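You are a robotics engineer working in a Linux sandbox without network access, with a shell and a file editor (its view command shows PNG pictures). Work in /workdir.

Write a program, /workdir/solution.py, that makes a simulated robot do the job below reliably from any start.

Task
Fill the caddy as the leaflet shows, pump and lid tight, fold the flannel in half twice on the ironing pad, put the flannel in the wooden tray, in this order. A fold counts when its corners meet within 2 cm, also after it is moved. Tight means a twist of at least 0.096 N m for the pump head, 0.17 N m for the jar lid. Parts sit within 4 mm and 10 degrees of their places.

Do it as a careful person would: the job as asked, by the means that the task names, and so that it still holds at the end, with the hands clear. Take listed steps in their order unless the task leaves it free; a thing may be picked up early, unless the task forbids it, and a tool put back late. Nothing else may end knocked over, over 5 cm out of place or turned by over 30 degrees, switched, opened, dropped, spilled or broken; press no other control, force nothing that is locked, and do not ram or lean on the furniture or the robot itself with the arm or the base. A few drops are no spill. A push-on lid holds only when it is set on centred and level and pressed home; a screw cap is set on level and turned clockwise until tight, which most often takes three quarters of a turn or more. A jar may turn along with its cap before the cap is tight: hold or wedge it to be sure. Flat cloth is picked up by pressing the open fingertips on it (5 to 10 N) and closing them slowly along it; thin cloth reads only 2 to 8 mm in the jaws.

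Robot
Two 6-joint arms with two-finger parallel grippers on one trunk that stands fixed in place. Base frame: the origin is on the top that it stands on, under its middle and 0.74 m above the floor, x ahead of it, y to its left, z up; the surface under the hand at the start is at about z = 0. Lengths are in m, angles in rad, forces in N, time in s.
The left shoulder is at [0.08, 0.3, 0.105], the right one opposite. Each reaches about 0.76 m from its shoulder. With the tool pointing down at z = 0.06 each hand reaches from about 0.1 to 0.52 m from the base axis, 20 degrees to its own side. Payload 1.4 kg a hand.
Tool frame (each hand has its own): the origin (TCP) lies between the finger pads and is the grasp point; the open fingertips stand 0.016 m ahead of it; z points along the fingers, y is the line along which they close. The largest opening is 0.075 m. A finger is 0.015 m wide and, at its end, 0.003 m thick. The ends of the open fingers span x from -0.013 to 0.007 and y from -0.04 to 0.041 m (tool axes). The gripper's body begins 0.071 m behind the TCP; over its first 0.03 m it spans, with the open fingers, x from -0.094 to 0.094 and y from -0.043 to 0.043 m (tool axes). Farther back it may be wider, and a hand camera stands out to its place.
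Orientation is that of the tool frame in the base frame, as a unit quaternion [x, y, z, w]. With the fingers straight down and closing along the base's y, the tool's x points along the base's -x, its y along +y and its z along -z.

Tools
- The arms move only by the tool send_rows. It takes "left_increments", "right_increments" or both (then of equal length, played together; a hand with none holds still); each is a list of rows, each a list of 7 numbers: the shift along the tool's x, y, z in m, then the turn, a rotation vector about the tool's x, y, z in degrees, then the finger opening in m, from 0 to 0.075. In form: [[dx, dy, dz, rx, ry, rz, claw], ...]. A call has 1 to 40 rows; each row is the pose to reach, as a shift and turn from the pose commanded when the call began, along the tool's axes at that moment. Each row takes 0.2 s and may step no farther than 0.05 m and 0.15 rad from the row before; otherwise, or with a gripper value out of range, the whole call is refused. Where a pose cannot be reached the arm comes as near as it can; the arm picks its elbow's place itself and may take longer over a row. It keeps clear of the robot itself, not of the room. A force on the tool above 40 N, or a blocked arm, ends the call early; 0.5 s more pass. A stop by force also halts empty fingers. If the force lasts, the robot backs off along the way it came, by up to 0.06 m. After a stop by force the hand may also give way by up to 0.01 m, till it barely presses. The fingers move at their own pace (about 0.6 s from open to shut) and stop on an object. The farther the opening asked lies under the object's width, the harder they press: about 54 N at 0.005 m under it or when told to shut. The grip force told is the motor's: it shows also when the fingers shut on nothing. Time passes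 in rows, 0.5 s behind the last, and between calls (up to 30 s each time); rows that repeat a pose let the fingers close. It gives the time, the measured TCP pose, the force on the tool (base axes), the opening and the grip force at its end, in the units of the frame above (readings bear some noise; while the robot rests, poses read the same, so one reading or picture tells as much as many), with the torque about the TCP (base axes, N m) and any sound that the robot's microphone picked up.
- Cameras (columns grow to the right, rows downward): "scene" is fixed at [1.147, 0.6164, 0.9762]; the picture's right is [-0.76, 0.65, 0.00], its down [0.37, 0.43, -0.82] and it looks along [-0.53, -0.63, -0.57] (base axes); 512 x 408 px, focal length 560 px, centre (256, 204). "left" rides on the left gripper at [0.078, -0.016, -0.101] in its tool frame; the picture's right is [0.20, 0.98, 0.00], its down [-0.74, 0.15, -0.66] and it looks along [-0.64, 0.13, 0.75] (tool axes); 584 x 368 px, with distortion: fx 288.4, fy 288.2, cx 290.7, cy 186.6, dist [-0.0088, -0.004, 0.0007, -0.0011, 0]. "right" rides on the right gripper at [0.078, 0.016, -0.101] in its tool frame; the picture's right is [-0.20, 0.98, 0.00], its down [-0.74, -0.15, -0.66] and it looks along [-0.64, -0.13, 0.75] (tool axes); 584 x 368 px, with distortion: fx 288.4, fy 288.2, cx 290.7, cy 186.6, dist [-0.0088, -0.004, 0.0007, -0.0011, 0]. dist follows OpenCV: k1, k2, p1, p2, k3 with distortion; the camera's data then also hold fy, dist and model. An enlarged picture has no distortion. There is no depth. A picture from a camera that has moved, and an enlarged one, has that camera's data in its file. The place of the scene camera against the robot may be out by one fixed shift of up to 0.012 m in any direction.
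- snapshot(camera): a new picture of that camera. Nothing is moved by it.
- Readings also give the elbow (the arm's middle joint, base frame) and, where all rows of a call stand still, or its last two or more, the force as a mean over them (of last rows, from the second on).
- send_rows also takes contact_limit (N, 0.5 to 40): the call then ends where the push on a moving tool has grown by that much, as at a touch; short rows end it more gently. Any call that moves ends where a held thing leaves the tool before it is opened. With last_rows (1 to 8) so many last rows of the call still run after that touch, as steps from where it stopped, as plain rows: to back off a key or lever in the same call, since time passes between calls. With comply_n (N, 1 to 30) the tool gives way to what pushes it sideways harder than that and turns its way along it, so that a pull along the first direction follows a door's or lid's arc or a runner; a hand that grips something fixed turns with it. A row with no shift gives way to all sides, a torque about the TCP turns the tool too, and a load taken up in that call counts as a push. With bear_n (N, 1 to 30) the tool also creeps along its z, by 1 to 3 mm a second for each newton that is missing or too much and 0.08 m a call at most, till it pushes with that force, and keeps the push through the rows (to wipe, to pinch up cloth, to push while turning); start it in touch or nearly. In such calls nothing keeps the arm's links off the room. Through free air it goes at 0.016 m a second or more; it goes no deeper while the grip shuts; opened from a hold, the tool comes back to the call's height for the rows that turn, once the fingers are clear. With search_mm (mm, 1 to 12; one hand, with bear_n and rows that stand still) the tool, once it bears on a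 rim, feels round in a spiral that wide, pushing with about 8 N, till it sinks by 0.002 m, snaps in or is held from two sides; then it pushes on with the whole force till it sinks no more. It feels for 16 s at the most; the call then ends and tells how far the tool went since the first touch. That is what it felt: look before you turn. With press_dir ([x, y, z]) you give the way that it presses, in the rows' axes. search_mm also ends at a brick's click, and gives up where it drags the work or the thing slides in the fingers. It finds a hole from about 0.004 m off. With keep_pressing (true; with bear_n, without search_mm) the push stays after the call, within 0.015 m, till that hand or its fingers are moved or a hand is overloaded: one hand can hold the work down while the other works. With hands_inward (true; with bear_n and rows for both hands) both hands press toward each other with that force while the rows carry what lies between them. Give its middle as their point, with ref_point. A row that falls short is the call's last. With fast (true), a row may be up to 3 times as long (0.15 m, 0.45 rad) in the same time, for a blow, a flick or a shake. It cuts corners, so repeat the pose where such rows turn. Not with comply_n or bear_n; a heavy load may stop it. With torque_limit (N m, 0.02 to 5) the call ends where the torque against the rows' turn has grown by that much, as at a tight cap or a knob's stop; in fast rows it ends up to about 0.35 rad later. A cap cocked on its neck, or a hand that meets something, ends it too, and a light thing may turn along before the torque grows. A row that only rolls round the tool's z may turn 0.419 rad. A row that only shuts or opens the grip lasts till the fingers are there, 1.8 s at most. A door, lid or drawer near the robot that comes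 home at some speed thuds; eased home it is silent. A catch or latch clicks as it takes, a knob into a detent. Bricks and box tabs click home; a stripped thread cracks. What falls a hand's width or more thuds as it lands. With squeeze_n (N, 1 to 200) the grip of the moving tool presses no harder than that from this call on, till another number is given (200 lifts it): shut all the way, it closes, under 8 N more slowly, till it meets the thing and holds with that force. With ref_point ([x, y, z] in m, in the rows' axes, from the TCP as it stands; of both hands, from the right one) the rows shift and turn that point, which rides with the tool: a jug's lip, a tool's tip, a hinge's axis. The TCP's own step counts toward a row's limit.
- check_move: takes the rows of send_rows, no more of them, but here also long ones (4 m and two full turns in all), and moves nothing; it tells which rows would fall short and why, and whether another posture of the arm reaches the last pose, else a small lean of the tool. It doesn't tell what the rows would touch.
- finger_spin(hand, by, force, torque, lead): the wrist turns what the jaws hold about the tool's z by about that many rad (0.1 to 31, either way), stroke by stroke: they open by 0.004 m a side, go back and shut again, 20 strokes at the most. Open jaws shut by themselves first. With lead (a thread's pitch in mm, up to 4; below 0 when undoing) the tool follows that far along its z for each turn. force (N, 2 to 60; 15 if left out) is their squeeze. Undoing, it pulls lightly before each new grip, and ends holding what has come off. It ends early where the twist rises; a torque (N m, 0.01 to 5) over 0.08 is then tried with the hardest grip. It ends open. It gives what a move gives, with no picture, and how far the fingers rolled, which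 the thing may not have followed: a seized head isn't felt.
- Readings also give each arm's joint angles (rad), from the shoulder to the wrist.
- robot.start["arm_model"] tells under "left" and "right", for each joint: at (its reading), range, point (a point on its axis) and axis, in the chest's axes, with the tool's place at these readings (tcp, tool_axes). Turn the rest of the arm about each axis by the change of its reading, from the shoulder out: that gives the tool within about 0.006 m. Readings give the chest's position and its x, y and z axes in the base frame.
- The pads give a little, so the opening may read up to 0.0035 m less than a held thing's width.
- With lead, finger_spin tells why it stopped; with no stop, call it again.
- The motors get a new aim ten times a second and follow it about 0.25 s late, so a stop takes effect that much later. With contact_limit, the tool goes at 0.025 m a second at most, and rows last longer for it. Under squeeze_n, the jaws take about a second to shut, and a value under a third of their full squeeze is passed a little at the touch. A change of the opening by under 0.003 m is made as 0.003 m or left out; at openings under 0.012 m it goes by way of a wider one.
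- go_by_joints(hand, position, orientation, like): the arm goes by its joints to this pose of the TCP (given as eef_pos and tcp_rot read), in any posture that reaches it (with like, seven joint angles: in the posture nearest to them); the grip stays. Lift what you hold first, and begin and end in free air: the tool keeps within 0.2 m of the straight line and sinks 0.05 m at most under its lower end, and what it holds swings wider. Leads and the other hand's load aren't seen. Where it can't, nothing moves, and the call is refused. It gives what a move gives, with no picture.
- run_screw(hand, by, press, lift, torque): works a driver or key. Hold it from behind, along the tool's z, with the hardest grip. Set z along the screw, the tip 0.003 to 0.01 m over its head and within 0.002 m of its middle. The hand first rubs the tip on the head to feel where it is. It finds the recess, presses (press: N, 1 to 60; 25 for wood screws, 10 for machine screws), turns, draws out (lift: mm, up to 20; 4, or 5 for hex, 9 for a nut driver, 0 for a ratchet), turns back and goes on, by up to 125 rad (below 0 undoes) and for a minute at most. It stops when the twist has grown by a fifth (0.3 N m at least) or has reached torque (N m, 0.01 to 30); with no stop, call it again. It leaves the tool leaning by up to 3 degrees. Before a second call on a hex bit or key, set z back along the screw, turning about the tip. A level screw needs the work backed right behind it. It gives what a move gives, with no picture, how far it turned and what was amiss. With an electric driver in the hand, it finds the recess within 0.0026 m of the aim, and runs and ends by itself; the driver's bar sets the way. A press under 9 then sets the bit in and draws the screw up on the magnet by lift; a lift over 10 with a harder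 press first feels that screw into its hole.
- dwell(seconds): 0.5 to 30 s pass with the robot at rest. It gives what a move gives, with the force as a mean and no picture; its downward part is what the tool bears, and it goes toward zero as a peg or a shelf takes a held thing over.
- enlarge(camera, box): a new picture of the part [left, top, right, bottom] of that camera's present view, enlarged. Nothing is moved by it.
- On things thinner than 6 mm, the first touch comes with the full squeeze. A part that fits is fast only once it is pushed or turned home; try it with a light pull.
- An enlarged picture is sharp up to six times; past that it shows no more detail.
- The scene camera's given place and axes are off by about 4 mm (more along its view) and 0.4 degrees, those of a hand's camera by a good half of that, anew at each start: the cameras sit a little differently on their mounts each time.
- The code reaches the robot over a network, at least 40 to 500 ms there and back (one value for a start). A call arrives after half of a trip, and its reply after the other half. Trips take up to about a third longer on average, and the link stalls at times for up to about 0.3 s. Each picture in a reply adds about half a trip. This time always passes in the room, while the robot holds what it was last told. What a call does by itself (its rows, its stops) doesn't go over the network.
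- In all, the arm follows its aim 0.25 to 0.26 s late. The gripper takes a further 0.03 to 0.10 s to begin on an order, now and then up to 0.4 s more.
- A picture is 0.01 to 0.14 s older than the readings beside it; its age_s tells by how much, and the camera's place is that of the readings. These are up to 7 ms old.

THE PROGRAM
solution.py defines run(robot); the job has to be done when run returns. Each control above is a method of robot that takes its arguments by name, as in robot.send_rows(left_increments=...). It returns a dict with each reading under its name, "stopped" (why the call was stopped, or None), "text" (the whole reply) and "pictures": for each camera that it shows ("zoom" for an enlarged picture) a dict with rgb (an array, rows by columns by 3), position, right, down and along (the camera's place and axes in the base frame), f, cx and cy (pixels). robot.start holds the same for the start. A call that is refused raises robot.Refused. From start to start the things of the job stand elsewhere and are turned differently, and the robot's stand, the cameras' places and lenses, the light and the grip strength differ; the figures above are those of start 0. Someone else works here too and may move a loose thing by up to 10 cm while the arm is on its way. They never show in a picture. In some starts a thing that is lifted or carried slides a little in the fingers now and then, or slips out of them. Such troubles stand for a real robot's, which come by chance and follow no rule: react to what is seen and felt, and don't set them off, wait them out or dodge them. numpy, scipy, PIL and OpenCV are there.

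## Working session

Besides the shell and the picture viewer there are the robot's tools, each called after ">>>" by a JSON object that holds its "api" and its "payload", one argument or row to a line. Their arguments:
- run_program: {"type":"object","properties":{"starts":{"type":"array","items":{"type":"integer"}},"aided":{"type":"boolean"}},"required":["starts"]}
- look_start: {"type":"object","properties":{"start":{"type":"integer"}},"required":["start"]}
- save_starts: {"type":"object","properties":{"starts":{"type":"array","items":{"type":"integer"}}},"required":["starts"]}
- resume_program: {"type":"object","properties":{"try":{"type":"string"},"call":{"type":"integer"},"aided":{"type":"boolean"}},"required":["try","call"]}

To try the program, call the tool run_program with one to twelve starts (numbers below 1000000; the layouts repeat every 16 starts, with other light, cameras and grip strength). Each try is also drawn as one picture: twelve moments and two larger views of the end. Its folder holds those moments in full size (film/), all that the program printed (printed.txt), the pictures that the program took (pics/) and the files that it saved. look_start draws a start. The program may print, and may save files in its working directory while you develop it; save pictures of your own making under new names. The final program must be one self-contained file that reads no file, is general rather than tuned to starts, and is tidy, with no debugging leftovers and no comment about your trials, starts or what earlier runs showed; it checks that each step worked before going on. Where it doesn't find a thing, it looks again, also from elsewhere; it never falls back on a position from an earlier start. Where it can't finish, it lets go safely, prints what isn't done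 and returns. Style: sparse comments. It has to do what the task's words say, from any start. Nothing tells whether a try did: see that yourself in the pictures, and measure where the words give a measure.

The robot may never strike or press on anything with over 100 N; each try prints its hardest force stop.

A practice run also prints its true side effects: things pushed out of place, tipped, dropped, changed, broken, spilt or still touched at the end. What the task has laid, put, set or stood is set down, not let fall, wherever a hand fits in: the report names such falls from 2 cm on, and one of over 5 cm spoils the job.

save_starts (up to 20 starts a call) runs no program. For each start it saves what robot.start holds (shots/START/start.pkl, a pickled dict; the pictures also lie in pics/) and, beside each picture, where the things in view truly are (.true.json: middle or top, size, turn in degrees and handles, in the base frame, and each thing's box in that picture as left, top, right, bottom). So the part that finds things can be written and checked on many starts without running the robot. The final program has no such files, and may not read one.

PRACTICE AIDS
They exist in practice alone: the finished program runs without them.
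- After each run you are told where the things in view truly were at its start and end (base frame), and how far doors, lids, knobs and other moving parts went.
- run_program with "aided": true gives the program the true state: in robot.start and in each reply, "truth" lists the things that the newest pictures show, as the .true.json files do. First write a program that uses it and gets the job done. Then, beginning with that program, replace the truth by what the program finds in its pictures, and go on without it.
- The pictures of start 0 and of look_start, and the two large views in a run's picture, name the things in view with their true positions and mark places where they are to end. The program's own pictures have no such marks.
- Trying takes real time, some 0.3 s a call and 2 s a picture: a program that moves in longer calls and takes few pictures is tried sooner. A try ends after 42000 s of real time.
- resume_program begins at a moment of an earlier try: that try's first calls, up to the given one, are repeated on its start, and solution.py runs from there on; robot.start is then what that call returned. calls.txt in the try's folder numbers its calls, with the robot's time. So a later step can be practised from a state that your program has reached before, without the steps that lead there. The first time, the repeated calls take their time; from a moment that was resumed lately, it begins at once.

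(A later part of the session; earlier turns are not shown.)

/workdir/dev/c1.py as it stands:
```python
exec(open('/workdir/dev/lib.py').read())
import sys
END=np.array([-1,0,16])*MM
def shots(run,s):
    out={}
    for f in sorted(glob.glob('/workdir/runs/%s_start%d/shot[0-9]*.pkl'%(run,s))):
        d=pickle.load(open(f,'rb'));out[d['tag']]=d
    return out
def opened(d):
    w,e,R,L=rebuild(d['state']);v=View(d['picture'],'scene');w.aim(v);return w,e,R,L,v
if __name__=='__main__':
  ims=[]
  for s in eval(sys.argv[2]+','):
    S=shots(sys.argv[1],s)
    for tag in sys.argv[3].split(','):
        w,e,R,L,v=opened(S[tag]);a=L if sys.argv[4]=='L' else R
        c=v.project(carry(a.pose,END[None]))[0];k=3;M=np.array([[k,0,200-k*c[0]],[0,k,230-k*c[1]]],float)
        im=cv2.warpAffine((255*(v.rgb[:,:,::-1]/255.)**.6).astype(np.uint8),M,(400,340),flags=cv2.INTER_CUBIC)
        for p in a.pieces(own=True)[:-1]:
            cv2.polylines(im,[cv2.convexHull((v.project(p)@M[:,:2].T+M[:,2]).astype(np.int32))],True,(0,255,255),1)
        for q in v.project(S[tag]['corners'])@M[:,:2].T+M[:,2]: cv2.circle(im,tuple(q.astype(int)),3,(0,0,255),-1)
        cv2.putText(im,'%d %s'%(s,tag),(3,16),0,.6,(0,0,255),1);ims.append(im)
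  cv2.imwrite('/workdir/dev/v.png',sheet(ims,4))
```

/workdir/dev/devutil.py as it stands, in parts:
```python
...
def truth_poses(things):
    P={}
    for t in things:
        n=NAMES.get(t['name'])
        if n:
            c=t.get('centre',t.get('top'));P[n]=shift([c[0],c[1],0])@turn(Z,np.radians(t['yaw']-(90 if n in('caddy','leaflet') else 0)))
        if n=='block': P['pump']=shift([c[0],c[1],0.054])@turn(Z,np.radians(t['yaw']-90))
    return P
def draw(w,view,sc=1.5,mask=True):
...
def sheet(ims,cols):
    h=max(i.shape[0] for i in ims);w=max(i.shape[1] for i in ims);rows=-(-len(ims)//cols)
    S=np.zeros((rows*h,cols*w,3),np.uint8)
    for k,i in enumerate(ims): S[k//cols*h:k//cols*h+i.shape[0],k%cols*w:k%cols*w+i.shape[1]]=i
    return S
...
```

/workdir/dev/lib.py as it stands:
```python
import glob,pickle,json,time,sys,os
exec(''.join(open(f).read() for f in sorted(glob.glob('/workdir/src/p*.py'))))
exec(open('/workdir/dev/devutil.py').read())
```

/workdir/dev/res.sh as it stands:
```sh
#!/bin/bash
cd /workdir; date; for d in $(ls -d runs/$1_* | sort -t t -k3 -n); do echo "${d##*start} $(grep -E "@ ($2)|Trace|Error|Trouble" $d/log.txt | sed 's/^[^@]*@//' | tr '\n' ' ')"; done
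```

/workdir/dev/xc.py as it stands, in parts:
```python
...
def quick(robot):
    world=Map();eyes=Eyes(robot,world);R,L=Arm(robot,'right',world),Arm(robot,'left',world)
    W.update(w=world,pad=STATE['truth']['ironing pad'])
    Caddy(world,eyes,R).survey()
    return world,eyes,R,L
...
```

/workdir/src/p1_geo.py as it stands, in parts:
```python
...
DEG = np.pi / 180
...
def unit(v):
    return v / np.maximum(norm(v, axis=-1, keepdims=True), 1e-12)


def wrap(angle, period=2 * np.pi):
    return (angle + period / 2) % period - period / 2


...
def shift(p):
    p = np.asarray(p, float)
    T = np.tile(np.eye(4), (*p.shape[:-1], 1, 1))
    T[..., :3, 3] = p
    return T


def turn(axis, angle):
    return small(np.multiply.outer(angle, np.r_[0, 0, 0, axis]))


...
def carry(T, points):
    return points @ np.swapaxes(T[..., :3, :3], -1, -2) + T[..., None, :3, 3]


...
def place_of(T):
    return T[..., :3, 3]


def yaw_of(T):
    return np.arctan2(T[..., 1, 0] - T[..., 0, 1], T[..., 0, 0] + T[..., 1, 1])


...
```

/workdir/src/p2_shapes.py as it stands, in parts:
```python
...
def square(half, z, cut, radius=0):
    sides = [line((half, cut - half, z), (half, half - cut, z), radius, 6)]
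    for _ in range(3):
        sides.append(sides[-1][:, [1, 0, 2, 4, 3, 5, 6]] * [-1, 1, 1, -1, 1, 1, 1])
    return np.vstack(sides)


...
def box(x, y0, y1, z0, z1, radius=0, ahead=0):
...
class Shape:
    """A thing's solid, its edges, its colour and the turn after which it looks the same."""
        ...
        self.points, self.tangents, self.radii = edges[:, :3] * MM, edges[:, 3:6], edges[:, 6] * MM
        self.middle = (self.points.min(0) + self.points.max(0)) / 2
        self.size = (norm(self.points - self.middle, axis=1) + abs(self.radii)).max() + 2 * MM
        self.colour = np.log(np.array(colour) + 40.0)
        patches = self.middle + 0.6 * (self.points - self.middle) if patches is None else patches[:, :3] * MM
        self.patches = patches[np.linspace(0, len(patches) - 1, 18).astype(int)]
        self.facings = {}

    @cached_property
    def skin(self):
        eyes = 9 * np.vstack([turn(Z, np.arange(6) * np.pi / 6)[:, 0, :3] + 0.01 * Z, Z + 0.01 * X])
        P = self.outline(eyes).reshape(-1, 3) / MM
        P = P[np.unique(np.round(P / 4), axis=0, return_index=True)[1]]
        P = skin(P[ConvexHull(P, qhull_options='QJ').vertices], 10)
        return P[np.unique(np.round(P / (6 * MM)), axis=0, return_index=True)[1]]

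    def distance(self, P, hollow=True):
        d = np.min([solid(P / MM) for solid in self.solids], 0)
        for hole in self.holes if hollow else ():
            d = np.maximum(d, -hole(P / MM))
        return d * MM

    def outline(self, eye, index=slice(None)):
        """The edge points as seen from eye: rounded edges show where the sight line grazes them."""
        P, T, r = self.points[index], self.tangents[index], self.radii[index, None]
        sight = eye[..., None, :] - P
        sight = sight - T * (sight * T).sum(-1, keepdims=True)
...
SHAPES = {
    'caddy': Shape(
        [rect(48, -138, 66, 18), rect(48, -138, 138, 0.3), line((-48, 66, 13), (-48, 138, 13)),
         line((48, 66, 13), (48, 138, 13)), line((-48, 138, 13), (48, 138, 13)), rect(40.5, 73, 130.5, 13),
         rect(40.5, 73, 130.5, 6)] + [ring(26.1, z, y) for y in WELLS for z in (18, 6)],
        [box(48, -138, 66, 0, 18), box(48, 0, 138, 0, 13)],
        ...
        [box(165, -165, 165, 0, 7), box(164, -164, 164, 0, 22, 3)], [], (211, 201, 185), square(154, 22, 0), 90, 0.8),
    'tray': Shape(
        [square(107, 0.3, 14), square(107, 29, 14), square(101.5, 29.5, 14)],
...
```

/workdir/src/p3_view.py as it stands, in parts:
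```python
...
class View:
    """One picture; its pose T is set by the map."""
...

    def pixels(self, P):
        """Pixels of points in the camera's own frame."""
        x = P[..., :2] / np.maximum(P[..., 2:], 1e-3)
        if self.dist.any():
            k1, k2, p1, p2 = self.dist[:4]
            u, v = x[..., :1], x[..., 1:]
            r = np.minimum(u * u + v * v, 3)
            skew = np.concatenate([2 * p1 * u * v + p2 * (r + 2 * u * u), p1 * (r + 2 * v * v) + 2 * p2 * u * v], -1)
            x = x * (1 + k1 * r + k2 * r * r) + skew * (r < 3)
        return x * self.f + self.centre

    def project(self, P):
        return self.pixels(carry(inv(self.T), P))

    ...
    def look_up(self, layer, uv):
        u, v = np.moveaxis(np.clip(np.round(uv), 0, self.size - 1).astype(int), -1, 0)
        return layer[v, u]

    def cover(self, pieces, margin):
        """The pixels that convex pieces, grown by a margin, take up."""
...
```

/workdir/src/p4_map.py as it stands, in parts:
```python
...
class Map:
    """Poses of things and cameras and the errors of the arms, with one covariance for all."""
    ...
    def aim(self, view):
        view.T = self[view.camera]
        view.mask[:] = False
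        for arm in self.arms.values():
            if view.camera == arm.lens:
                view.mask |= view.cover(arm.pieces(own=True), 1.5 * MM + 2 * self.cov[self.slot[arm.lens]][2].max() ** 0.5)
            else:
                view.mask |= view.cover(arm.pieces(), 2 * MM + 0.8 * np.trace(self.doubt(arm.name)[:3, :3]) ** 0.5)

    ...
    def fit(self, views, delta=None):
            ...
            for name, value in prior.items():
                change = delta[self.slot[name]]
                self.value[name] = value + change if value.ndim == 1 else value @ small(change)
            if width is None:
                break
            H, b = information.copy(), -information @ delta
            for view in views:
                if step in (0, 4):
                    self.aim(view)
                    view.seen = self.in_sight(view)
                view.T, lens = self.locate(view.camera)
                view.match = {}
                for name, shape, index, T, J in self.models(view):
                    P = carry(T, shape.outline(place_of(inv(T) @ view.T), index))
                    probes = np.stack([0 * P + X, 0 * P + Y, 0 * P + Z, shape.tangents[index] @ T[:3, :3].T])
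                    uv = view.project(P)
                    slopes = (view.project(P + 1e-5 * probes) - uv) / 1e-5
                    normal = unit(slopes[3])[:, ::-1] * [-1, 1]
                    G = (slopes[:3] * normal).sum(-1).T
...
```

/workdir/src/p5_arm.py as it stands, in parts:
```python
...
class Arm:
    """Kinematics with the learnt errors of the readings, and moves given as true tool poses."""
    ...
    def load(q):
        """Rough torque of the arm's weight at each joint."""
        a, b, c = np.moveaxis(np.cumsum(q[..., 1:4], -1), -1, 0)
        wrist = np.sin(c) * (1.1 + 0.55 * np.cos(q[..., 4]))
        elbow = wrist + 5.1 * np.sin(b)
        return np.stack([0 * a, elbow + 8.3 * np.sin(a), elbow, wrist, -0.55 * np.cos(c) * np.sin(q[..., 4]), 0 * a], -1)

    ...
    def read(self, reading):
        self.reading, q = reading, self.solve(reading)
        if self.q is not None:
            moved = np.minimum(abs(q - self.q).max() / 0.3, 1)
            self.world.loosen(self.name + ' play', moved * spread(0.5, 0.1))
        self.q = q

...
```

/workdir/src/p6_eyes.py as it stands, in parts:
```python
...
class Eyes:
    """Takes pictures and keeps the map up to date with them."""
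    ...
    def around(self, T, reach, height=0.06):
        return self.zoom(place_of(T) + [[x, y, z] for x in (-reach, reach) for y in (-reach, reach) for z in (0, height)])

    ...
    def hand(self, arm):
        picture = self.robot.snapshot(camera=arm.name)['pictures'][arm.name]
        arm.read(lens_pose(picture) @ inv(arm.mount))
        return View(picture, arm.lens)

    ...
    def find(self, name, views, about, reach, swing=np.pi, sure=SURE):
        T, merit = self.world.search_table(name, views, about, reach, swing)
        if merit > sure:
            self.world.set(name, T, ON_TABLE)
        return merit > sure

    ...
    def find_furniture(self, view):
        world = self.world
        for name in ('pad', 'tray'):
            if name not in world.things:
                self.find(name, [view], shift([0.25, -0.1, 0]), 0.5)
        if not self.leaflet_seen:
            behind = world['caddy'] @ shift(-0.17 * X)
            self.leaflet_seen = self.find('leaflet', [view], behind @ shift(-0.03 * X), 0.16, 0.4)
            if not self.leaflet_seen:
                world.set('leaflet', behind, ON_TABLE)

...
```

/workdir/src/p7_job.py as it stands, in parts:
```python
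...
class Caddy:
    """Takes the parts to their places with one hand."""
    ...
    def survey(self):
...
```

View /workdir/dev/v.png

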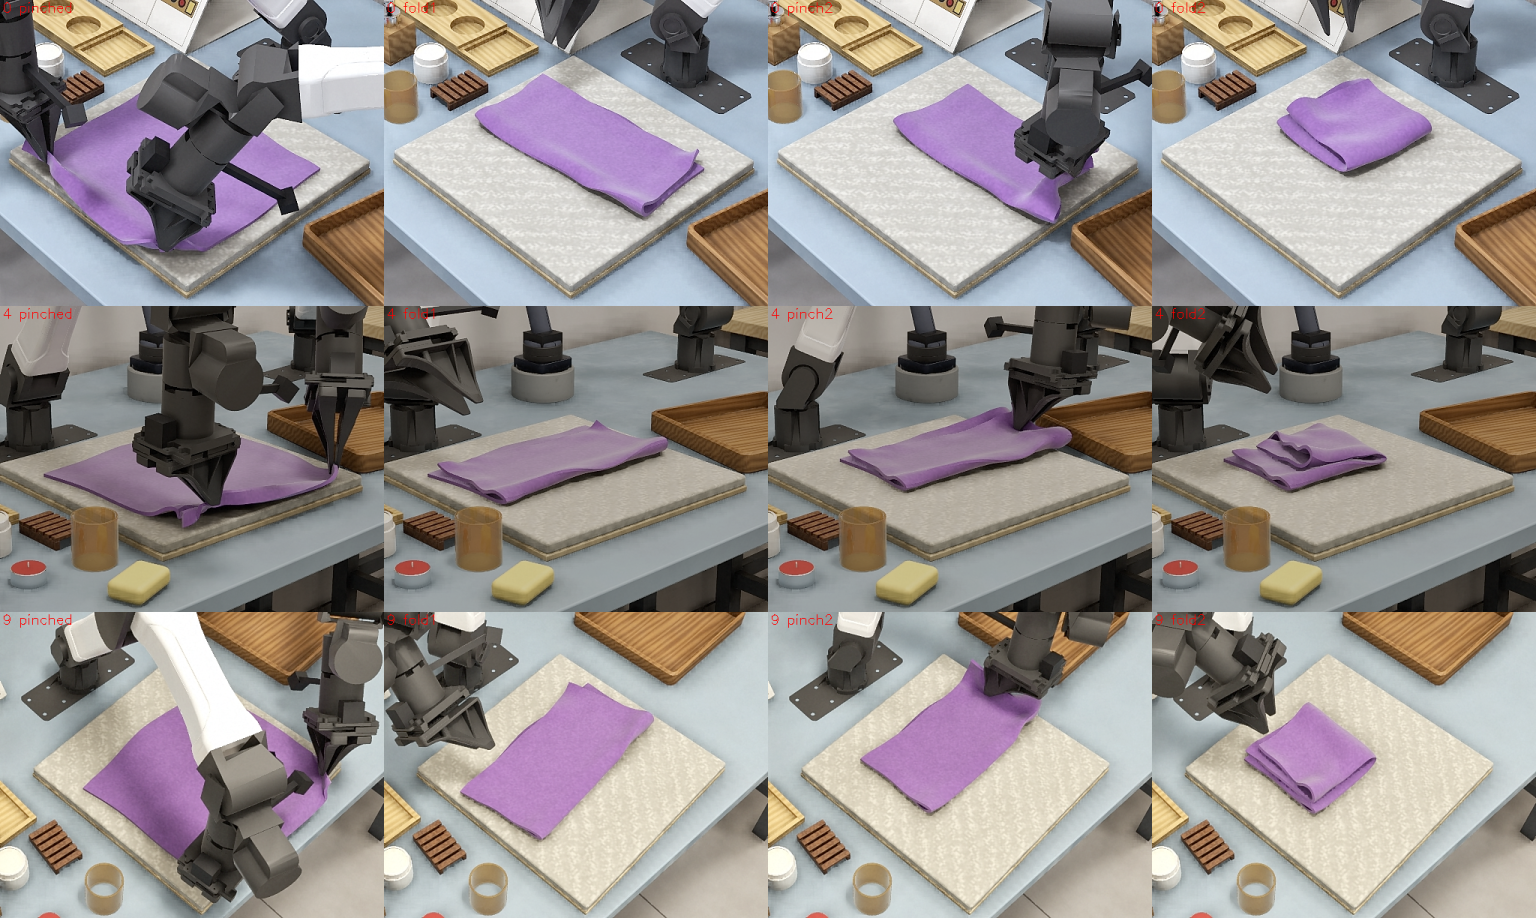

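```bash
cd /workdir; dev/res.sh 027 'held|gap|FOLD1|EDGE|FOLD2' | sed 's/  */ /g'; cat > dev/c2.py <<'E'
exec(open('/workdir/dev/c1.py').read().split("if __name__")[0])
ims=[]
for s in range(12):
    S=shots('027',s)
    if sys.argv[1] not in S: continue
    d=S[sys.argv[1]];w,e,R,L,v=opened(d)
    c=(v.image[...,0]+v.image[...,2])/2-v.image[...,1]
    im=cv2.cvtColor(np.clip(60+c*600,0,255).astype(np.uint8),cv2.COLOR_GRAY2BGR)
    cs=cv2.findContours(v.mask.astype(np.uint8),cv2.RETR_LIST,cv2.CHAIN_APPROX_NONE)[0];cv2.drawContours(im,cs,-1,(255,255,0),1)
    for q in v.project(d['corners']): cv2.circle(im,tuple(q.astype(int)),3,(0,0,255),-1)
    cv2.putText(im,'%d'%s,(3,16),0,.6,(0,0,255),1);ims.append(cv2.resize(im,None,fx=.75,fy=.75,interpolation=cv2.INTER_AREA))
cv2.imwrite('/workdir/dev/v.png',sheet(ims,4))
E
python dev/c2.py pinched
```

```text
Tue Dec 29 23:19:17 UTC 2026
0 gap 7 held [[41,36],[31,-36]] span 207 chord 279 pull 46 FOLD1 [4,3,204] [[4,2,-6],[9,17,-17]] EDGE held [56,37] FOLD2 [[8,-8,25],[3,-7,31],[-9,-2,35],[-2,17,49]] 26 
1 gap 11 held [[41,40],[32,-33]] span 207 chord 280 pull 70 FOLD1 [10,3,204] [[0,14,-4],[10,42,-19]] EDGE held [56,50] FOLD2 [[1,-3,25],[-4,-7,30],[-3,-2,36],[6,12,55]] 22 
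2 gap 12 held [[43,37],[32,-32]] span 211 chord 279 pull 45 FOLD1 [4,3,209] [[-1,9,-5],[8,25,-18]] EDGE held [51,32] FOLD2 [[7,-9,25],[3,-7,31],[-7,3,31],[-3,13,50]] 24 
3 gap 17 held [[46,49],[32,-8]] span 223 chord 280 pull 70 FOLD1 [10,3,209] [[-223,-117,-1],[11,35,-46]] EDGE held [36,49] FOLD2 [[-124,-106,25],[120,-117,26],[-11,89,60],[14,134,18]] 277 
4 gap 8 held [[46,37],[36,-38]] span 205 chord 280 pull 43 FOLD1 [4,3,204] [[-10,-9,-15],[-29,8,-18]] EDGE held [60,51] FOLD2 [[-3,-33,25],[5,-24,37],[11,12,36],[-13,45,29]] 79 
5 gap 9 held [[44,32],[31,-45]] span 202 chord 279 pull 56 FOLD1 [10,3,204] [[-1,10,-4],[3,26,-19]] EDGE held [56,34] FOLD2 [[3,-13,25],[0,-13,31],[-5,6,35],[1,20,51]] 33 
6 gap 13 held [[41,32],[31,-36]] span 210 chord 278 pull 65 FOLD1 [4,3,209] [[4,6,-6],[9,20,-17]] EDGE held [58,52] FOLD2 [[6,-4,25],[0,-6,30],[-7,0,33],[1,9,44]] 15 
7 gap 10 held [[45,37],[34,-34]] span 209 chord 280 pull 70 FOLD1 [10,3,209] [[-6,12,-5],[2,29,-18]] EDGE held [55,34] FOLD2 [[2,-10,25],[1,-9,31],[-1,1,34],[-2,17,55]] 28 
8 gap 5 held [[41,43],[31,-29]] span 208 chord 279 pull 35 FOLD1 [4,3,204] [[0,0,-6],[-13,21,-18]] EDGE held [48,34] FOLD2 [[4,-7,25],[2,-3,30],[7,-5,36],[-12,15,52]] 27 
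9 gap 10 held [[40,42],[32,-31]] span 206 chord 279 pull 52 FOLD1 [10,3,204] [[2,12,-4],[18,26,-10]] EDGE held [56,51] FOLD2 [[3,-5,25],[-1,-9,30],[-8,1,35],[6,13,50]] 23 [68 110] Traceback (most recent call last): 
10 gap 15 held [[40,35],[33,-35]] span 211 chord 280 pull 47 FOLD1 [4,3,209] [[7,-2,-5],[-9,17,-20]] EDGE held [57,35] FOLD2 [[9,-12,25],[2,-8,29],[-1,-4,35],[-10,24,44]] 40 
11 gap 8 held [[44,38],[33,-33]] span 208 chord 279 pull 42 FOLD1 [10,3,209] [[-5,15,-4],[13,29,-11]] EDGE held [47,48] FOLD2 [[3,-4,25],[-2,-4,30],[-5,-4,36],[3,11,53]] 17 
```

View /workdir/dev/v.png

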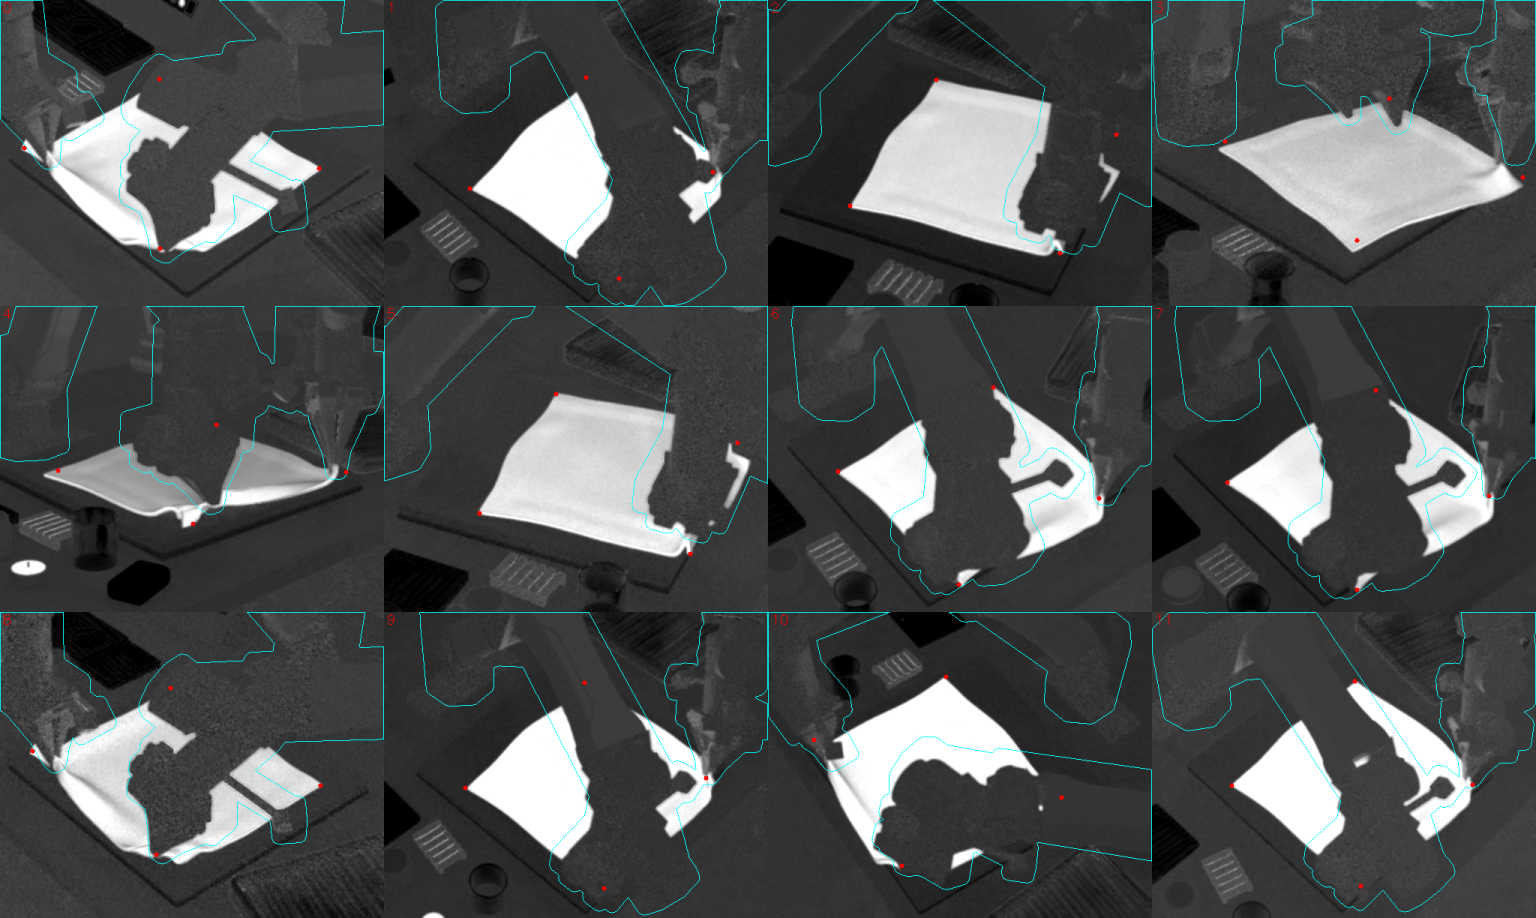

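```bash
cd /workdir; cat > dev/c3.py <<'E'
exec(open('/workdir/dev/c1.py').read().split("if __name__")[0])
import re
def I(x): return str((np.array(x)*1000).round().astype(int).tolist()).replace(' ','')
for s in range(12):
    if s in(3,4): continue
    S=shots('027',s);c=S['left']['corners'];v=unit((c[2]-c[3])*[1,1,0]);u=np.cross(v,Z);B=np.array([u,v])
    tp=lambda t:[carry(a.pose,END[None])[0] for a in opened(S[t])[2:4]]
    t0,t1=tp('both'),tp('pinched');k=S['pinched']['corners'];l=S['laid']['corners'];f=S['fold1']['corners'];b=S['both']['corners']
    print(s,'c0 after left',I(B@(c[0]-c[3])),'near by right nip',I([B@(b[i]-c[i]) for i in(3,2)]),'tips moved',I([B@(y-x) for x,y in zip(t0,t1)]),'near moved',I([B@(k[i]-c[i]) for i in(3,2)]),'tip-near',I([B@(t-k[i]) for t,i in zip(t1,(3,2))]),'fold moves near',I([B@(f[i]-k[i]) for i in(3,2)]))
E
python dev/c3.py
```

```text
0 c0 after left [283,2] near by right nip [[9,0],[0,-2]] tips moved [[41,3],[48,11]] near moved [[49,0],[39,-3]] tip-near [[240,45],[252,-27]] fold moves near [[1,-1],[0,0]]
1 c0 after left [284,1] near by right nip [[10,-1],[0,-1]] tips moved [[65,3],[73,14]] near moved [[74,-6],[64,-7]] tip-near [[239,48],[251,-25]] fold moves near [[-1,1],[-2,2]]
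2 c0 after left [283,4] near by right nip [[11,-1],[0,-2]] tips moved [[40,2],[49,13]] near moved [[50,-2],[39,-4]] tip-near [[237,46],[251,-22]] fold moves near [[0,1],[0,3]]
5 c0 after left [283,3] near by right nip [[8,-1],[-1,-1]] tips moved [[51,2],[54,8]] near moved [[62,-1],[45,-4]] tip-near [[236,47],[253,-29]] fold moves near [[1,-1],[0,0]]
6 c0 after left [284,3] near by right nip [[12,-1],[0,-2]] tips moved [[60,1],[64,12]] near moved [[68,0],[56,-2]] tip-near [[239,43],[252,-25]] fold moves near [[0,0],[0,0]]
7 c0 after left [284,4] near by right nip [[10,-1],[0,-1]] tips moved [[64,1],[71,9]] near moved [[76,-4],[63,-5]] tip-near [[235,48],[249,-22]] fold moves near [[0,0],[0,0]]
8 c0 after left [284,6] near by right nip [[9,-1],[-1,0]] tips moved [[27,3],[36,13]] near moved [[35,-1],[28,-2]] tip-near [[240,49],[251,-23]] fold moves near [[0,0],[-1,3]]
9 c0 after left [284,3] near by right nip [[9,-1],[1,-1]] tips moved [[45,3],[56,14]] near moved [[51,4],[51,2]] tip-near [[242,42],[250,-31]] fold moves near [[0,0],[0,1]]
10 c0 after left [284,2] near by right nip [[13,0],[1,-2]] tips moved [[42,0],[49,14]] near moved [[53,-1],[44,-3]] tip-near [[241,43],[250,-27]] fold moves near [[-2,8],[-12,7]]
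11 c0 after left [284,4] near by right nip [[10,0],[0,-1]] tips moved [[39,3],[45,10]] near moved [[50,-1],[39,-3]] tip-near [[236,47],[250,-23]] fold moves near [[0,0],[-1,0]]
```

```bash
cd /workdir; cat > dev/c4.py <<'E'
exec(open('/workdir/dev/lib.py').read())
for s in range(16):
    J=json.load(open(glob.glob('shots/%d/pics/*scene*.true.json'%s)[0]));J=J if isinstance(J,list) else J.get('things',J)
    T={t['name']:t for t in J};f=T['flannel'];c=np.array(f['own_corners'])
    st=pickle.load(open('shots/%d/start.pkl'%s,'rb'));v=View(st['pictures']['scene'],'scene')
    P=c.mean(0)+np.random.uniform(-.7,.7,(200,1))*(c[0]-c[3])/2+np.random.uniform(-.7,.7,(200,1))*(c[2]-c[3])/2
    col=np.median(v.look_up(v.rgb,v.project(P)),0);ch=np.minimum(v.image[...,0],v.image[...,2])-v.image[...,1]
    m=np.zeros(ch.shape,np.uint8);cv2.fillConvexPoly(m,v.project(c).astype(np.int32),1);m=cv2.dilate(m,np.ones((11,11)))
    print(s,(norm(c-np.roll(c,1,0),axis=1)*1000).round(),c[:,2],f['top_z'],f.get('size'),col,'chroma %.3f'%np.median(v.look_up(ch,v.project(P))),'rest',np.percentile(ch[m==0],[99,99.9,100]).round(3),v.T[:3,3].round(2))
print(f)
E
python dev/c4.py
```

```text
0 [283. 282. 283. 282.] [0.026 0.027 0.025 0.025] 0.028 None [167. 127. 200.] chroma 0.214 rest [0.017 0.096 0.228] [1.15 0.62 0.98]
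1 [283. 282. 284. 282.] [0.026 0.027 0.025 0.025] 0.028 None [161.  107.5 166. ] chroma 0.307 rest [-0.022  0.014  0.034] [ 0.75 -0.87  0.91]
2 [283. 281. 284. 281.] [0.026 0.027 0.025 0.025] 0.028 None [154. 112. 160.] chroma 0.245 rest [-0.033  0.001  0.145] [ 0.75 -1.39  0.94]
3 [284. 281. 284. 281.] [0.026 0.027 0.025 0.025] 0.028 None [159. 128. 178.] chroma 0.172 rest [0.011 0.026 0.059] [ 0.95 -1.06  0.6 ]
4 [284. 281. 283. 282.] [0.026 0.027 0.025 0.025] 0.028 None [141. 118. 141.] chroma 0.138 rest [-0.008  0.013  0.032] [ 1.32 -1.23  0.54]
5 [284. 281. 284. 282.] [0.026 0.027 0.025 0.025] 0.028 None [174.5 137.  197. ] chroma 0.193 rest [0.007 0.021 0.177] [ 0.77 -1.4   0.86]
6 [284. 281. 284. 281.] [0.026 0.027 0.025 0.025] 0.028 None [151. 107. 163.] chroma 0.262 rest [-0.007  0.011  0.031] [ 0.96 -0.84  0.89]
7 [284. 282. 283. 281.] [0.026 0.027 0.025 0.025] 0.028 None [193. 144. 214.] chroma 0.240 rest [-0.     0.001  0.025] [ 0.93 -0.84  0.89]
8 [284. 281. 284. 282.] [0.026 0.027 0.025 0.025] 0.028 None [178. 131. 185.] chroma 0.240 rest [0.004 0.027 0.057] [1.2  0.62 1.  ]
9 [284. 281. 284. 281.] [0.026 0.027 0.025 0.025] 0.028 None [172. 118. 182.] chroma 0.295 rest [-0.006  0.005  0.032] [ 0.72 -0.85  0.94]
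10 [284. 281. 284. 282.] [0.026 0.027 0.025 0.025] 0.028 None [130.  89. 151.] chroma 0.278 rest [-0.016 -0.001  0.031] [0.75 0.28 1.03]
11 [284. 282. 284. 281.] [0.026 0.027 0.025 0.025] 0.028 None [175.  121.5 195. ] chroma 0.287 rest [0.004 0.019 0.043] [ 0.74 -0.8   1.01]
12 [283. 282. 283. 282.] [0.026 0.027 0.025 0.025] 0.028 None [174. 120. 159.] chroma 0.220 rest [-0.015  0.029  0.043] [ 0.93 -1.03  0.7 ]
13 [283. 281. 283. 281.] [0.026 0.027 0.025 0.025] 0.028 None [159. 114. 160.] chroma 0.254 rest [-0.006  0.03   0.049] [ 1.18 -1.18  0.93]
14 [285. 281. 285. 282.] [0.026 0.027 0.025 0.025] 0.028 None [178. 145. 179.] chroma 0.164 rest [0.006 0.023 0.035] [1.41 0.65 0.65]
15 [284. 281. 283. 282.] [0.026 0.027 0.025 0.025] 0.028 None [151. 112. 182.] chroma 0.232 rest [0.001 0.006 0.065] [ 0.85 -0.9   0.94]
{'name': 'flannel', 'centre': [0.299, -0.311, 0.025], 'corners': [[0.455, -0.446, 0.026], [0.435, -0.166, 0.027], [0.152, -0.18, 0.025], [0.171, -0.461, 0.025]], 'top_z': 0.028, 'own_corners': [[0.455, -0.446, 0.026], [0.435, -0.166, 0.027], [0.152, -0.18, 0.025], [0.171, -0.461, 0.025]], 'lies_open': 1.0, 'box': [238, 153, 380, 264]}
```

```bash
cd /workdir; ls runs/027_start4/pics | head -20; cat runs/027_start4/pics/002_zoom.json | head -c 600; echo; head -12 runs/027_start4/log.txt | cut -c1-330; cat dev/t6.py | head -20; ls runs/007_start16/pics
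```

```text
000_left.json
000_left.png
000_right.json
000_right.png
000_scene.json
000_scene.png
001_zoom.json
001_zoom.png
002_zoom.json
002_zoom.png
005_zoom.json
005_zoom.png
006_right.json
006_right.png
007_scene.json
007_scene.png
008_zoom.json
008_zoom.png
011_left.json
011_left.png
{"position": [1.3215, -1.2262, 0.5412], "right": [0.6579, 0.7531, 0.0], "down": [0.2441, -0.2132, -0.946], "along": [-0.7124, 0.6224, -0.3241], "f": 1219.9, "cx": 396.8, "cy": 39.1, "age_s": 0.043}
[0 0] > survey
[3 12]    send_rows 16 {} r p[ 314.2 -286.   176.9] F[ 1.8 -0.6  1. ] M[ 0.05 -0.03  0.07] w75.0 g0  
[5 12] look#1 cpu 2.4 MOVED ['dish'] cad9 bot7 lid8 dis7 res10 hol8 tea8 jar7 soa8 blo9 sha8 pum8 pad7 lea10 || cad9 lid9 dis3 res10 hol7 tea3 jar7 soa6 blo10 sha6 pad6 lea9 fin10 ERR bottle[ 2 -4  0] jar[ 6 -4  0] holder[ 5 -4 -1] shade[ 3 -2  0] dish[-339  -16    0] rest[ 5 -3  0] soap[ 5 -4  0] lid[ 3 -4  0] caddy[ 4 -3  0] b
[6 12] look#2 cpu 0.7  cad9 bot7 lid9 dis7 res10 hol8 tea8 jar7 soa8 blo9 sha8 pum8 pad7 lea10 || cad9 lid9 dis3 res10 hol7 tea3 jar7 soa6 blo10 sha6 pad6 lea8 fin10 || cad8 bot8 lid8 dis6 res7 hol9 tea9 jar9 soa10 blo8 sha9 pum8 pad6 tra8 lea10 ERR bottle[ 2 -4  0] jar[ 6 -4  0] holder[ 5 -4 -1] shade[ 3 -2  0] dish[-340  -16  
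[7 12] > find_nozzle
[7 12] < find_nozzle -0.028399075186147593 cpu 0.6
[7 12] < survey None cpu 11.3
[7 12] CKPT 7 survey
[8 24]    send_rows 22 {} l p[ 449.7 -113.2   74.8] F[-1.6  0.5 -0.7] M[-0.05  0.02  0.03] w66.9 g0  
[10 24] look#3 cpu 0.3  hol10 tea5 soa8 sha7 pad4 tra3 fin10 || cad9 res10 hol8 tea8 jar8 soa7 sha8 pad6 tra9 ERR bottle[ 2 -4  0] jar[ 6 -5  0] holder[ 5 -5 -1] shade[ 3 -3  0] dish[-340  -16    0] rest[ 5 -3  0] soap[ 5 -4  0] lid[ 3 -5  0] caddy[ 4 -4  0] block[ 4 -4  0]
[11 27]    send_rows 6 {} l p[ 446.2 -117.6   46.5] F[-4.6  5.8 -2.2] M[-0.05  0.   -0.04] w66.9 g0  
[12 28]    send_rows 1 {} l p[ 442.6 -117.1   49. ] F[ 1.8 -2.8  0.8] M[0.01 0.   0.  ] w66.9 g0  
exec(open('/workdir/dev/lib.py').read())
def truemap(st):
    s=pickle.load(open(f'shots/{st}/start.pkl','rb'))
    w=Map();E=Eyes(Fake(s),w)
    R=Arm(Fake(s),'right',w);L=Arm(Fake(s),'left',w)
    P=truth_poses(json.load(open(f'shots/{st}/pics/000_scene.true.json'))['things'])
    for n,T in P.items(): w.set(n,T,ON_TABLE)
    w.put('pump',P['pump'],ON_TABLE,'block')
    return w,E,R,L
show=lambda x:'m%.0f p%.0f y%.0f s%d'%(x.merit*1000,x.pitch/DEG,np.degrees(np.arctan2(-x.tool[0,1],x.tool[1,1])),x.side)
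def tele(R,T):
    R.read(R.frames(R.joints(T)[0])[-1])
def route(R,T):
    t0=time.time()
    try: p=R.route(T)
    except Trouble:
        load=carry(R.world.value[R.held],SHAPES[R.held].skin) if R.held else None
        p=[];print('FAIL',R.clearance(np.array([R.pose,T]),R.width,load=load),R.q,R.joints(T))
    tele(R,T);return '%d(%.1fs)'%(len(p),time.time()-t0)
if __name__=='__main__':
000_left.json
000_left.png
000_right.json
000_right.png
000_scene.json
000_scene.png
001_zoom.json
001_zoom.png
002_zoom.json
002_zoom.png
```

```bash
cd /workdir; python - <<'E'
import re
p='src/p2_shapes.py';s=open(p).read()
s=s.replace("""    'tray': Shape(""","""    'flannel': Shape(
        [square(141.5, z, 4) for z in (23, 28)], [box(141.5, -141.5, 141.5, 22, 28)], [], (163, 120, 178),
        square(125, 28, 0), 90, 0.8),
    'tray': Shape(""")
open(p,'w').write(s)
p='src/p3_view.py';s=open(p).read()
s=s.replace("""    def pixels(self, P):""","""    @cached_property
    def purple(self):
        return np.minimum(self.image[..., 0], self.image[..., 2]) - self.image[..., 1]

    @cached_property
    def cloth(self):
        \"\"\"The pixels on and next to the flannel.\"\"\"
        patch = cv2.morphologyEx((self.purple > 0.07).astype(np.uint8), cv2.MORPH_OPEN, np.ones((3, 3)))
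        return cv2.dilate(patch, np.ones((7, 7))) > 0

    def pixels(self, P):""")
open(p,'w').write(s)
p='src/p4_map.py';s=open(p).read()
s=s.replace("""        view.mask[:] = False
""","""        view.mask = view.cloth & ('flannel' not in self.things)
""")
s=s.replace("""            self.aim(view)
            view.mask |= view.cover([carry(self[other]""","""            self.aim(view)
            view.mask = view.mask | view.cloth if name != 'flannel' else view.mask & ~view.cloth
            view.mask |= view.cover([carry(self[other]""")
open(p,'w').write(s)
p='src/p6_eyes.py';s=open(p).read()
s=s.replace("""        for name in ('pad', 'tray'):
            if name not in world.things:
                self.find(name, [view], shift([0.25, -0.1, 0]), 0.5)
""","""        for name in ('flannel', 'pad', 'tray'):
            if name == 'pad' and name not in world.things and 'flannel' in world.things:
                self.find(name, [view], world['flannel'], 0.04, 0.2, 0.3)
            if name not in world.things:
                self.find(name, [view], shift([0.25, -0.1, 0]), 0.5)
""")
open(p,'w').write(s)
E
cat > dev/r1.py <<'E'
exec(open('/workdir/dev/lib.py').read())
class Replay:
    def __init__(s,run,st):
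        s.start=pickle.load(open('shots/%d/start.pkl'%st,'rb'));s.files=[f for f in sorted(glob.glob('runs/%s_start%d/pics/*.png'%(run,st))) if '/000_' not in f]
    def pic(s,kind):
        f=next(f for f in s.files if kind in f);s.files.remove(f);p=json.load(open(f[:-3]+'json'));p['rgb']=cv2.imread(f)[:,:,::-1];return {'pictures':{kind:p}}
    def enlarge(s,camera,box): return s.pic('zoom')
    def snapshot(s,camera): return s.pic(camera)
def report(w,st):
    th=json.load(open(f'shots/{st}/pics/000_scene.true.json'))['things'];P=truth_poses(th)
    f=[t for t in th if t['name']=='flannel'][0];c=np.array(f['own_corners']);d=c[0]-c[3]+c[1]-c[2];P['flannel']=shift(c.mean(0)*[1,1,0])@turn(Z,np.arctan2(d[1],d[0]))
    E={n:np.r_[(place_of(w[n])-place_of(P[n]))[:2]*1000,wrap(yaw_of(w[n])-yaw_of(P[n]),SHAPES[n].period or 1e-9)/DEG] for n in P if n in w.things and n!='leaflet'}
    m=np.median([e[:2] for e in E.values()],0)
    return 'off%s '%m.round()+' '.join('%s%s'%(n,(e-np.r_[m,0]).round().astype(int).tolist()) for n,e in E.items() if n in('pad','flannel','tray') or norm(e[:2]-m)>3 or abs(e[2])>4)+' missing %s'%[n for n in SHAPES if n not in w.things]
if __name__=='__main__':
  Arm.go=lambda s,g:None
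  _l=Eyes.look
  def look(s,v):
      m=_l(s,v)
      if m: print('  MOVED',m)
      return m
  Eyes.look=look
  for st in eval(sys.argv[1]+','):
    rb=Replay('027',st);w=Map();E=Eyes(rb,w);R,L=Arm(rb,'right',w),Arm(rb,'left',w);t0=time.time()
    Caddy(w,E,R).survey();print(st,'%.0fs'%(time.time()-t0),report(w,st),flush=True)
E
(python dev/r1.py 0,1,2,3,4,5 > /tmp/a.txt 2>&1 &  python dev/r1.py 6,7,8,9,10,11 > /tmp/b.txt 2>&1; wait; cat /tmp/a.txt /tmp/b.txt)
```

```text
0 10s off[-5.  6.] tealight[-2, -4, 0] pad[-3, 0, 0] tray[1, 6, -1] pump[0, 0, 51] flannel[-4, 6, 0] missing []
1 10s off[-5.  1.] pad[-5, 0, 1] tray[0, -1, 0] flannel[-7, 4, 0] missing []
2 9s off[-1. -1.] pad[-1, 0, 0] tray[-1, -5, 0] pump[0, 0, -76] flannel[-7, 5, -1] missing []
  MOVED ['pad']
3 11s off[-3.  5.] tealight[-3, 2, 0] pad[0, 0, 0] tray[0, -2, 0] pump[-1, 0, -26] flannel[-3, 5, 0] missing []
Traceback (most recent call last):
  File "/workdir/dev/r1.py", line 25, in <module>
    Caddy(w,E,R).survey();print(st,'%.0fs'%(time.time()-t0),report(w,st),flush=True)
    ~~~~~~~~~~~~~~~~~~~^^
  File "<string>", line 1144, in survey
Trouble: the caddy is not in sight
6 10s off[-5. -3.] pad[-3, 1, 0] tray[0, -1, 0] pump[0, -1, -17] flannel[-6, 4, 0] missing []
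7 9s off[-8. -3.] pad[-1, 2, 0] tray[3, -2, 0] pump[0, -1, -18] flannel[-6, 5, 0] missing []
8 10s off[-1. -6.] tealight[-2, -4, 0] pad[-4, 1, 0] tray[0, 4, 0] pump[0, -1, 48] flannel[-5, 6, -1] missing []
9 9s off[3. 6.] pad[-5, 1, 1] tray[-4, -1, 1] flannel[-10, 4, 0] missing []
10 8s off[-2. -5.] tealight[0, -3, 0] pad[-4, 1, -1] tray[1, 7, 0] pump[0, -1, 49] flannel[-6, 7, -1] missing []
11 9s off[-10.   3.] pad[-4, 2, 0] tray[-2, -1, 1] flannel[-8, 5, 0] missing []
```

```bash
cd /workdir; cat > dev/r2.py <<'E'
exec(open('/workdir/dev/r1.py').read().split("if __name__")[0])
Arm.go=lambda s,g:None
ims=[]
for st in (9,10):
    rb=Replay('027',st);w=Map();E=Eyes(rb,w);R,L=Arm(rb,'right',w),Arm(rb,'left',w)
    Caddy(w,E,R).survey();print(st,report(w,st))
    vs=[E.hand(L),E.around(w['pad'],.19)];print(E.look(vs),report(w,st))
    th=json.load(open(f'shots/{st}/pics/000_scene.true.json'))['things'];print([t for t in th if t['name'] in('flannel','ironing pad')]);print(carry(w['flannel'],np.array([[1,-1,0],[1,1,0],[-1,1,0],[-1,-1,0]])*.1415),place_of(w['pad']))
    ims+=[draw(w,v,1.4) for v in vs]
cv2.imwrite('dev/v.png',sheet(ims,2))
E
python dev/r2.py
```

```text
9 off[3. 6.] pad[-5, 1, 1] tray[-4, -1, 1] flannel[-10, 4, 0] missing []
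[] off[3. 5.] pad[-4, 1, 1] tray[-4, -2, 1] flannel[-10, 4, 0] missing []
[{'name': 'flannel', 'centre': [0.312, -0.304, 0.025], 'corners': [[0.474, -0.432, 0.026], [0.442, -0.153, 0.027], [0.159, -0.181, 0.025], [0.191, -0.46, 0.025]], 'top_z': 0.028, 'own_corners': [[0.474, -0.432, 0.026], [0.442, -0.153, 0.027], [0.159, -0.181, 0.025], [0.191, -0.46, 0.025]], 'lies_open': 1.0, 'box': [236, 146, 374, 261]}, {'name': 'ironing pad', 'top': [0.313, -0.305, 0.022], 'size': [0.326, 0.326], 'yaw': 94.0}]
[[ 0.1835 -0.4522 -0.    ]
 [ 0.465  -0.4232 -0.    ]
 [ 0.436  -0.1417  0.    ]
 [ 0.1545 -0.1707  0.    ]] [ 0.312  -0.2989  0.    ]
10 off[-2. -5.] tealight[0, -3, 0] pad[-4, 1, -1] tray[1, 7, 0] pump[0, -1, 49] flannel[-6, 7, -1] missing []
[] off[-2. -5.] tealight[0, -3, 0] pad[-4, 1, -1] tray[1, 7, 0] pump[0, -1, 49] flannel[-6, 7, -1] missing []
[{'name': 'flannel', 'centre': [0.322, -0.287, 0.025], 'corners': [[0.473, -0.428, 0.026], [0.463, -0.147, 0.027], [0.179, -0.151, 0.025], [0.189, -0.433, 0.025]], 'top_z': 0.028, 'own_corners': [[0.473, -0.428, 0.026], [0.463, -0.147, 0.027], [0.179, -0.151, 0.025], [0.189, -0.433, 0.025]], 'lies_open': 1.0, 'box': [194, 179, 344, 300]}, {'name': 'ironing pad', 'top': [0.323, -0.288, 0.022], 'size': [0.326, 0.326], 'yaw': 90.0}]
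[[ 0.4592 -0.1457  0.    ]
 [ 0.1762 -0.1465 -0.    ]
 [ 0.1771 -0.4295 -0.    ]
 [ 0.4601 -0.4287  0.    ]] [ 0.3169 -0.2914 -0.    ]
```

View /workdir/dev/v.png

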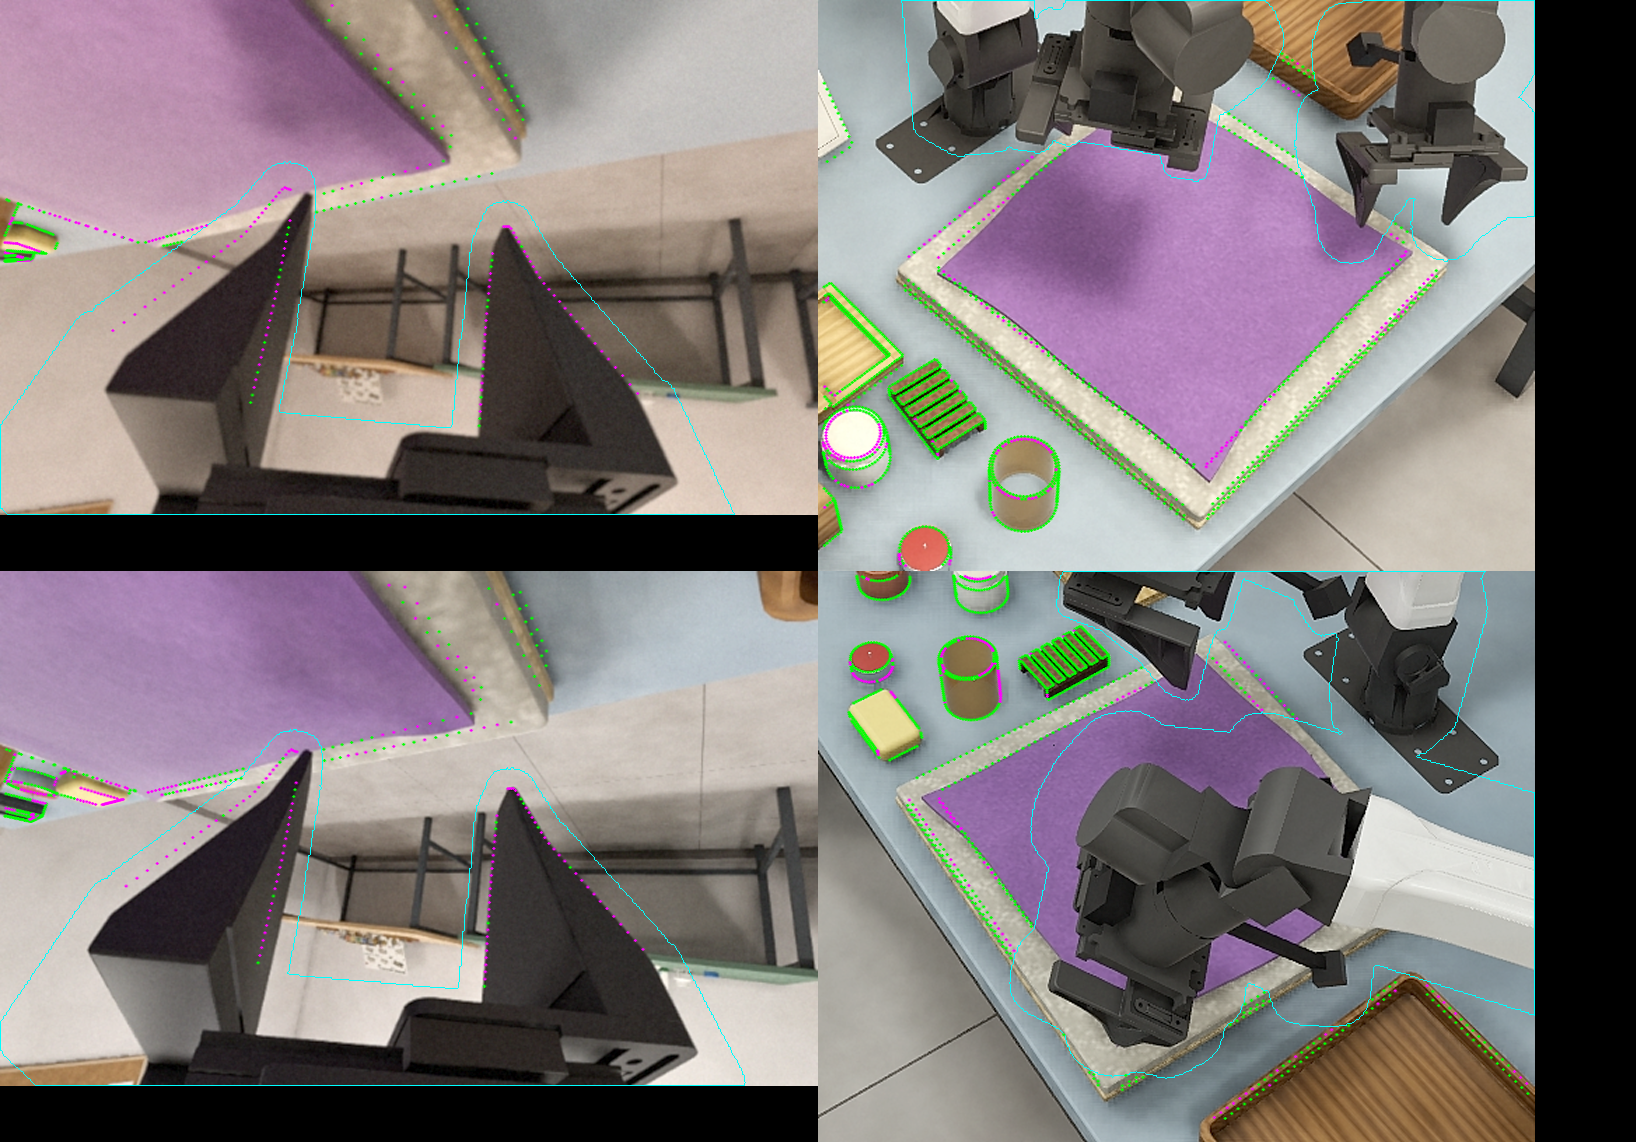

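```bash
cd /workdir; cat > dev/c5.py <<'E'
exec(open('/workdir/dev/r1.py').read().split("if __name__")[0])
Arm.go=lambda s,g:None
im=np.full((1000,1000,3),255,np.uint8);allp=[]
for st in range(16):
    S=pickle.load(open('shots/%d/start.pkl'%st,'rb'));v=View(S['pictures']['scene'],'scene')
    f=[t for t in json.load(open(f'shots/{st}/pics/000_scene.true.json'))['things'] if t['name']=='flannel'][0];c=np.array(f['own_corners']);d=c[0]-c[3]+c[1]-c[2]
    T=shift(c.mean(0)*[1,1,0])@turn(Z,np.arctan2(d[1],d[0]))
    if st in(3,4,12,14): continue
    k=4;big=cv2.resize(v.purple,None,fx=k,fy=k,interpolation=cv2.INTER_CUBIC)
    m=(big>np.median(big[big>.1])*.4).astype(np.uint8);cs=max(cv2.findContours(m,cv2.RETR_EXTERNAL,cv2.CHAIN_APPROX_NONE)[0],key=cv2.contourArea)[:,0]
    uv=(cs+.5)/k-.5;ray=np.c_[(uv-v.centre)/v.f,np.ones(len(uv))]@v.T[:3,:3].T;P=v.T[:3,3]+ray*((.025-v.T[2,3])/ray[:,2:])
    P=carry(inv(T),P)[:,:2];M=cv2.moments(P.astype(np.float32)*1000);P=P*1000-[M['m10']/M['m00'],M['m01']/M['m00']];allp.append(P)
    col=tuple(int(x) for x in np.random.randint(0,220,3))
    cv2.polylines(im,[(500-3*P[:,::-1]).astype(np.int32)],True,col,1)
    for q in carry(inv(T),c)[:,:2]*1000-carry(inv(T),np.array([f['centre']]))[0,:2]*1000: cv2.circle(im,tuple((500-3*q[::-1]).astype(int)),4,(0,0,255),-1)
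cv2.rectangle(im,(80,80),(920,920),(0,0,0),1)
cv2.imwrite('dev/v.png',im[40:960,40:960]);pickle.dump(allp,open('/tmp/outl.pkl','wb'))
E
python dev/c5.py
```

```text
(no output)
```

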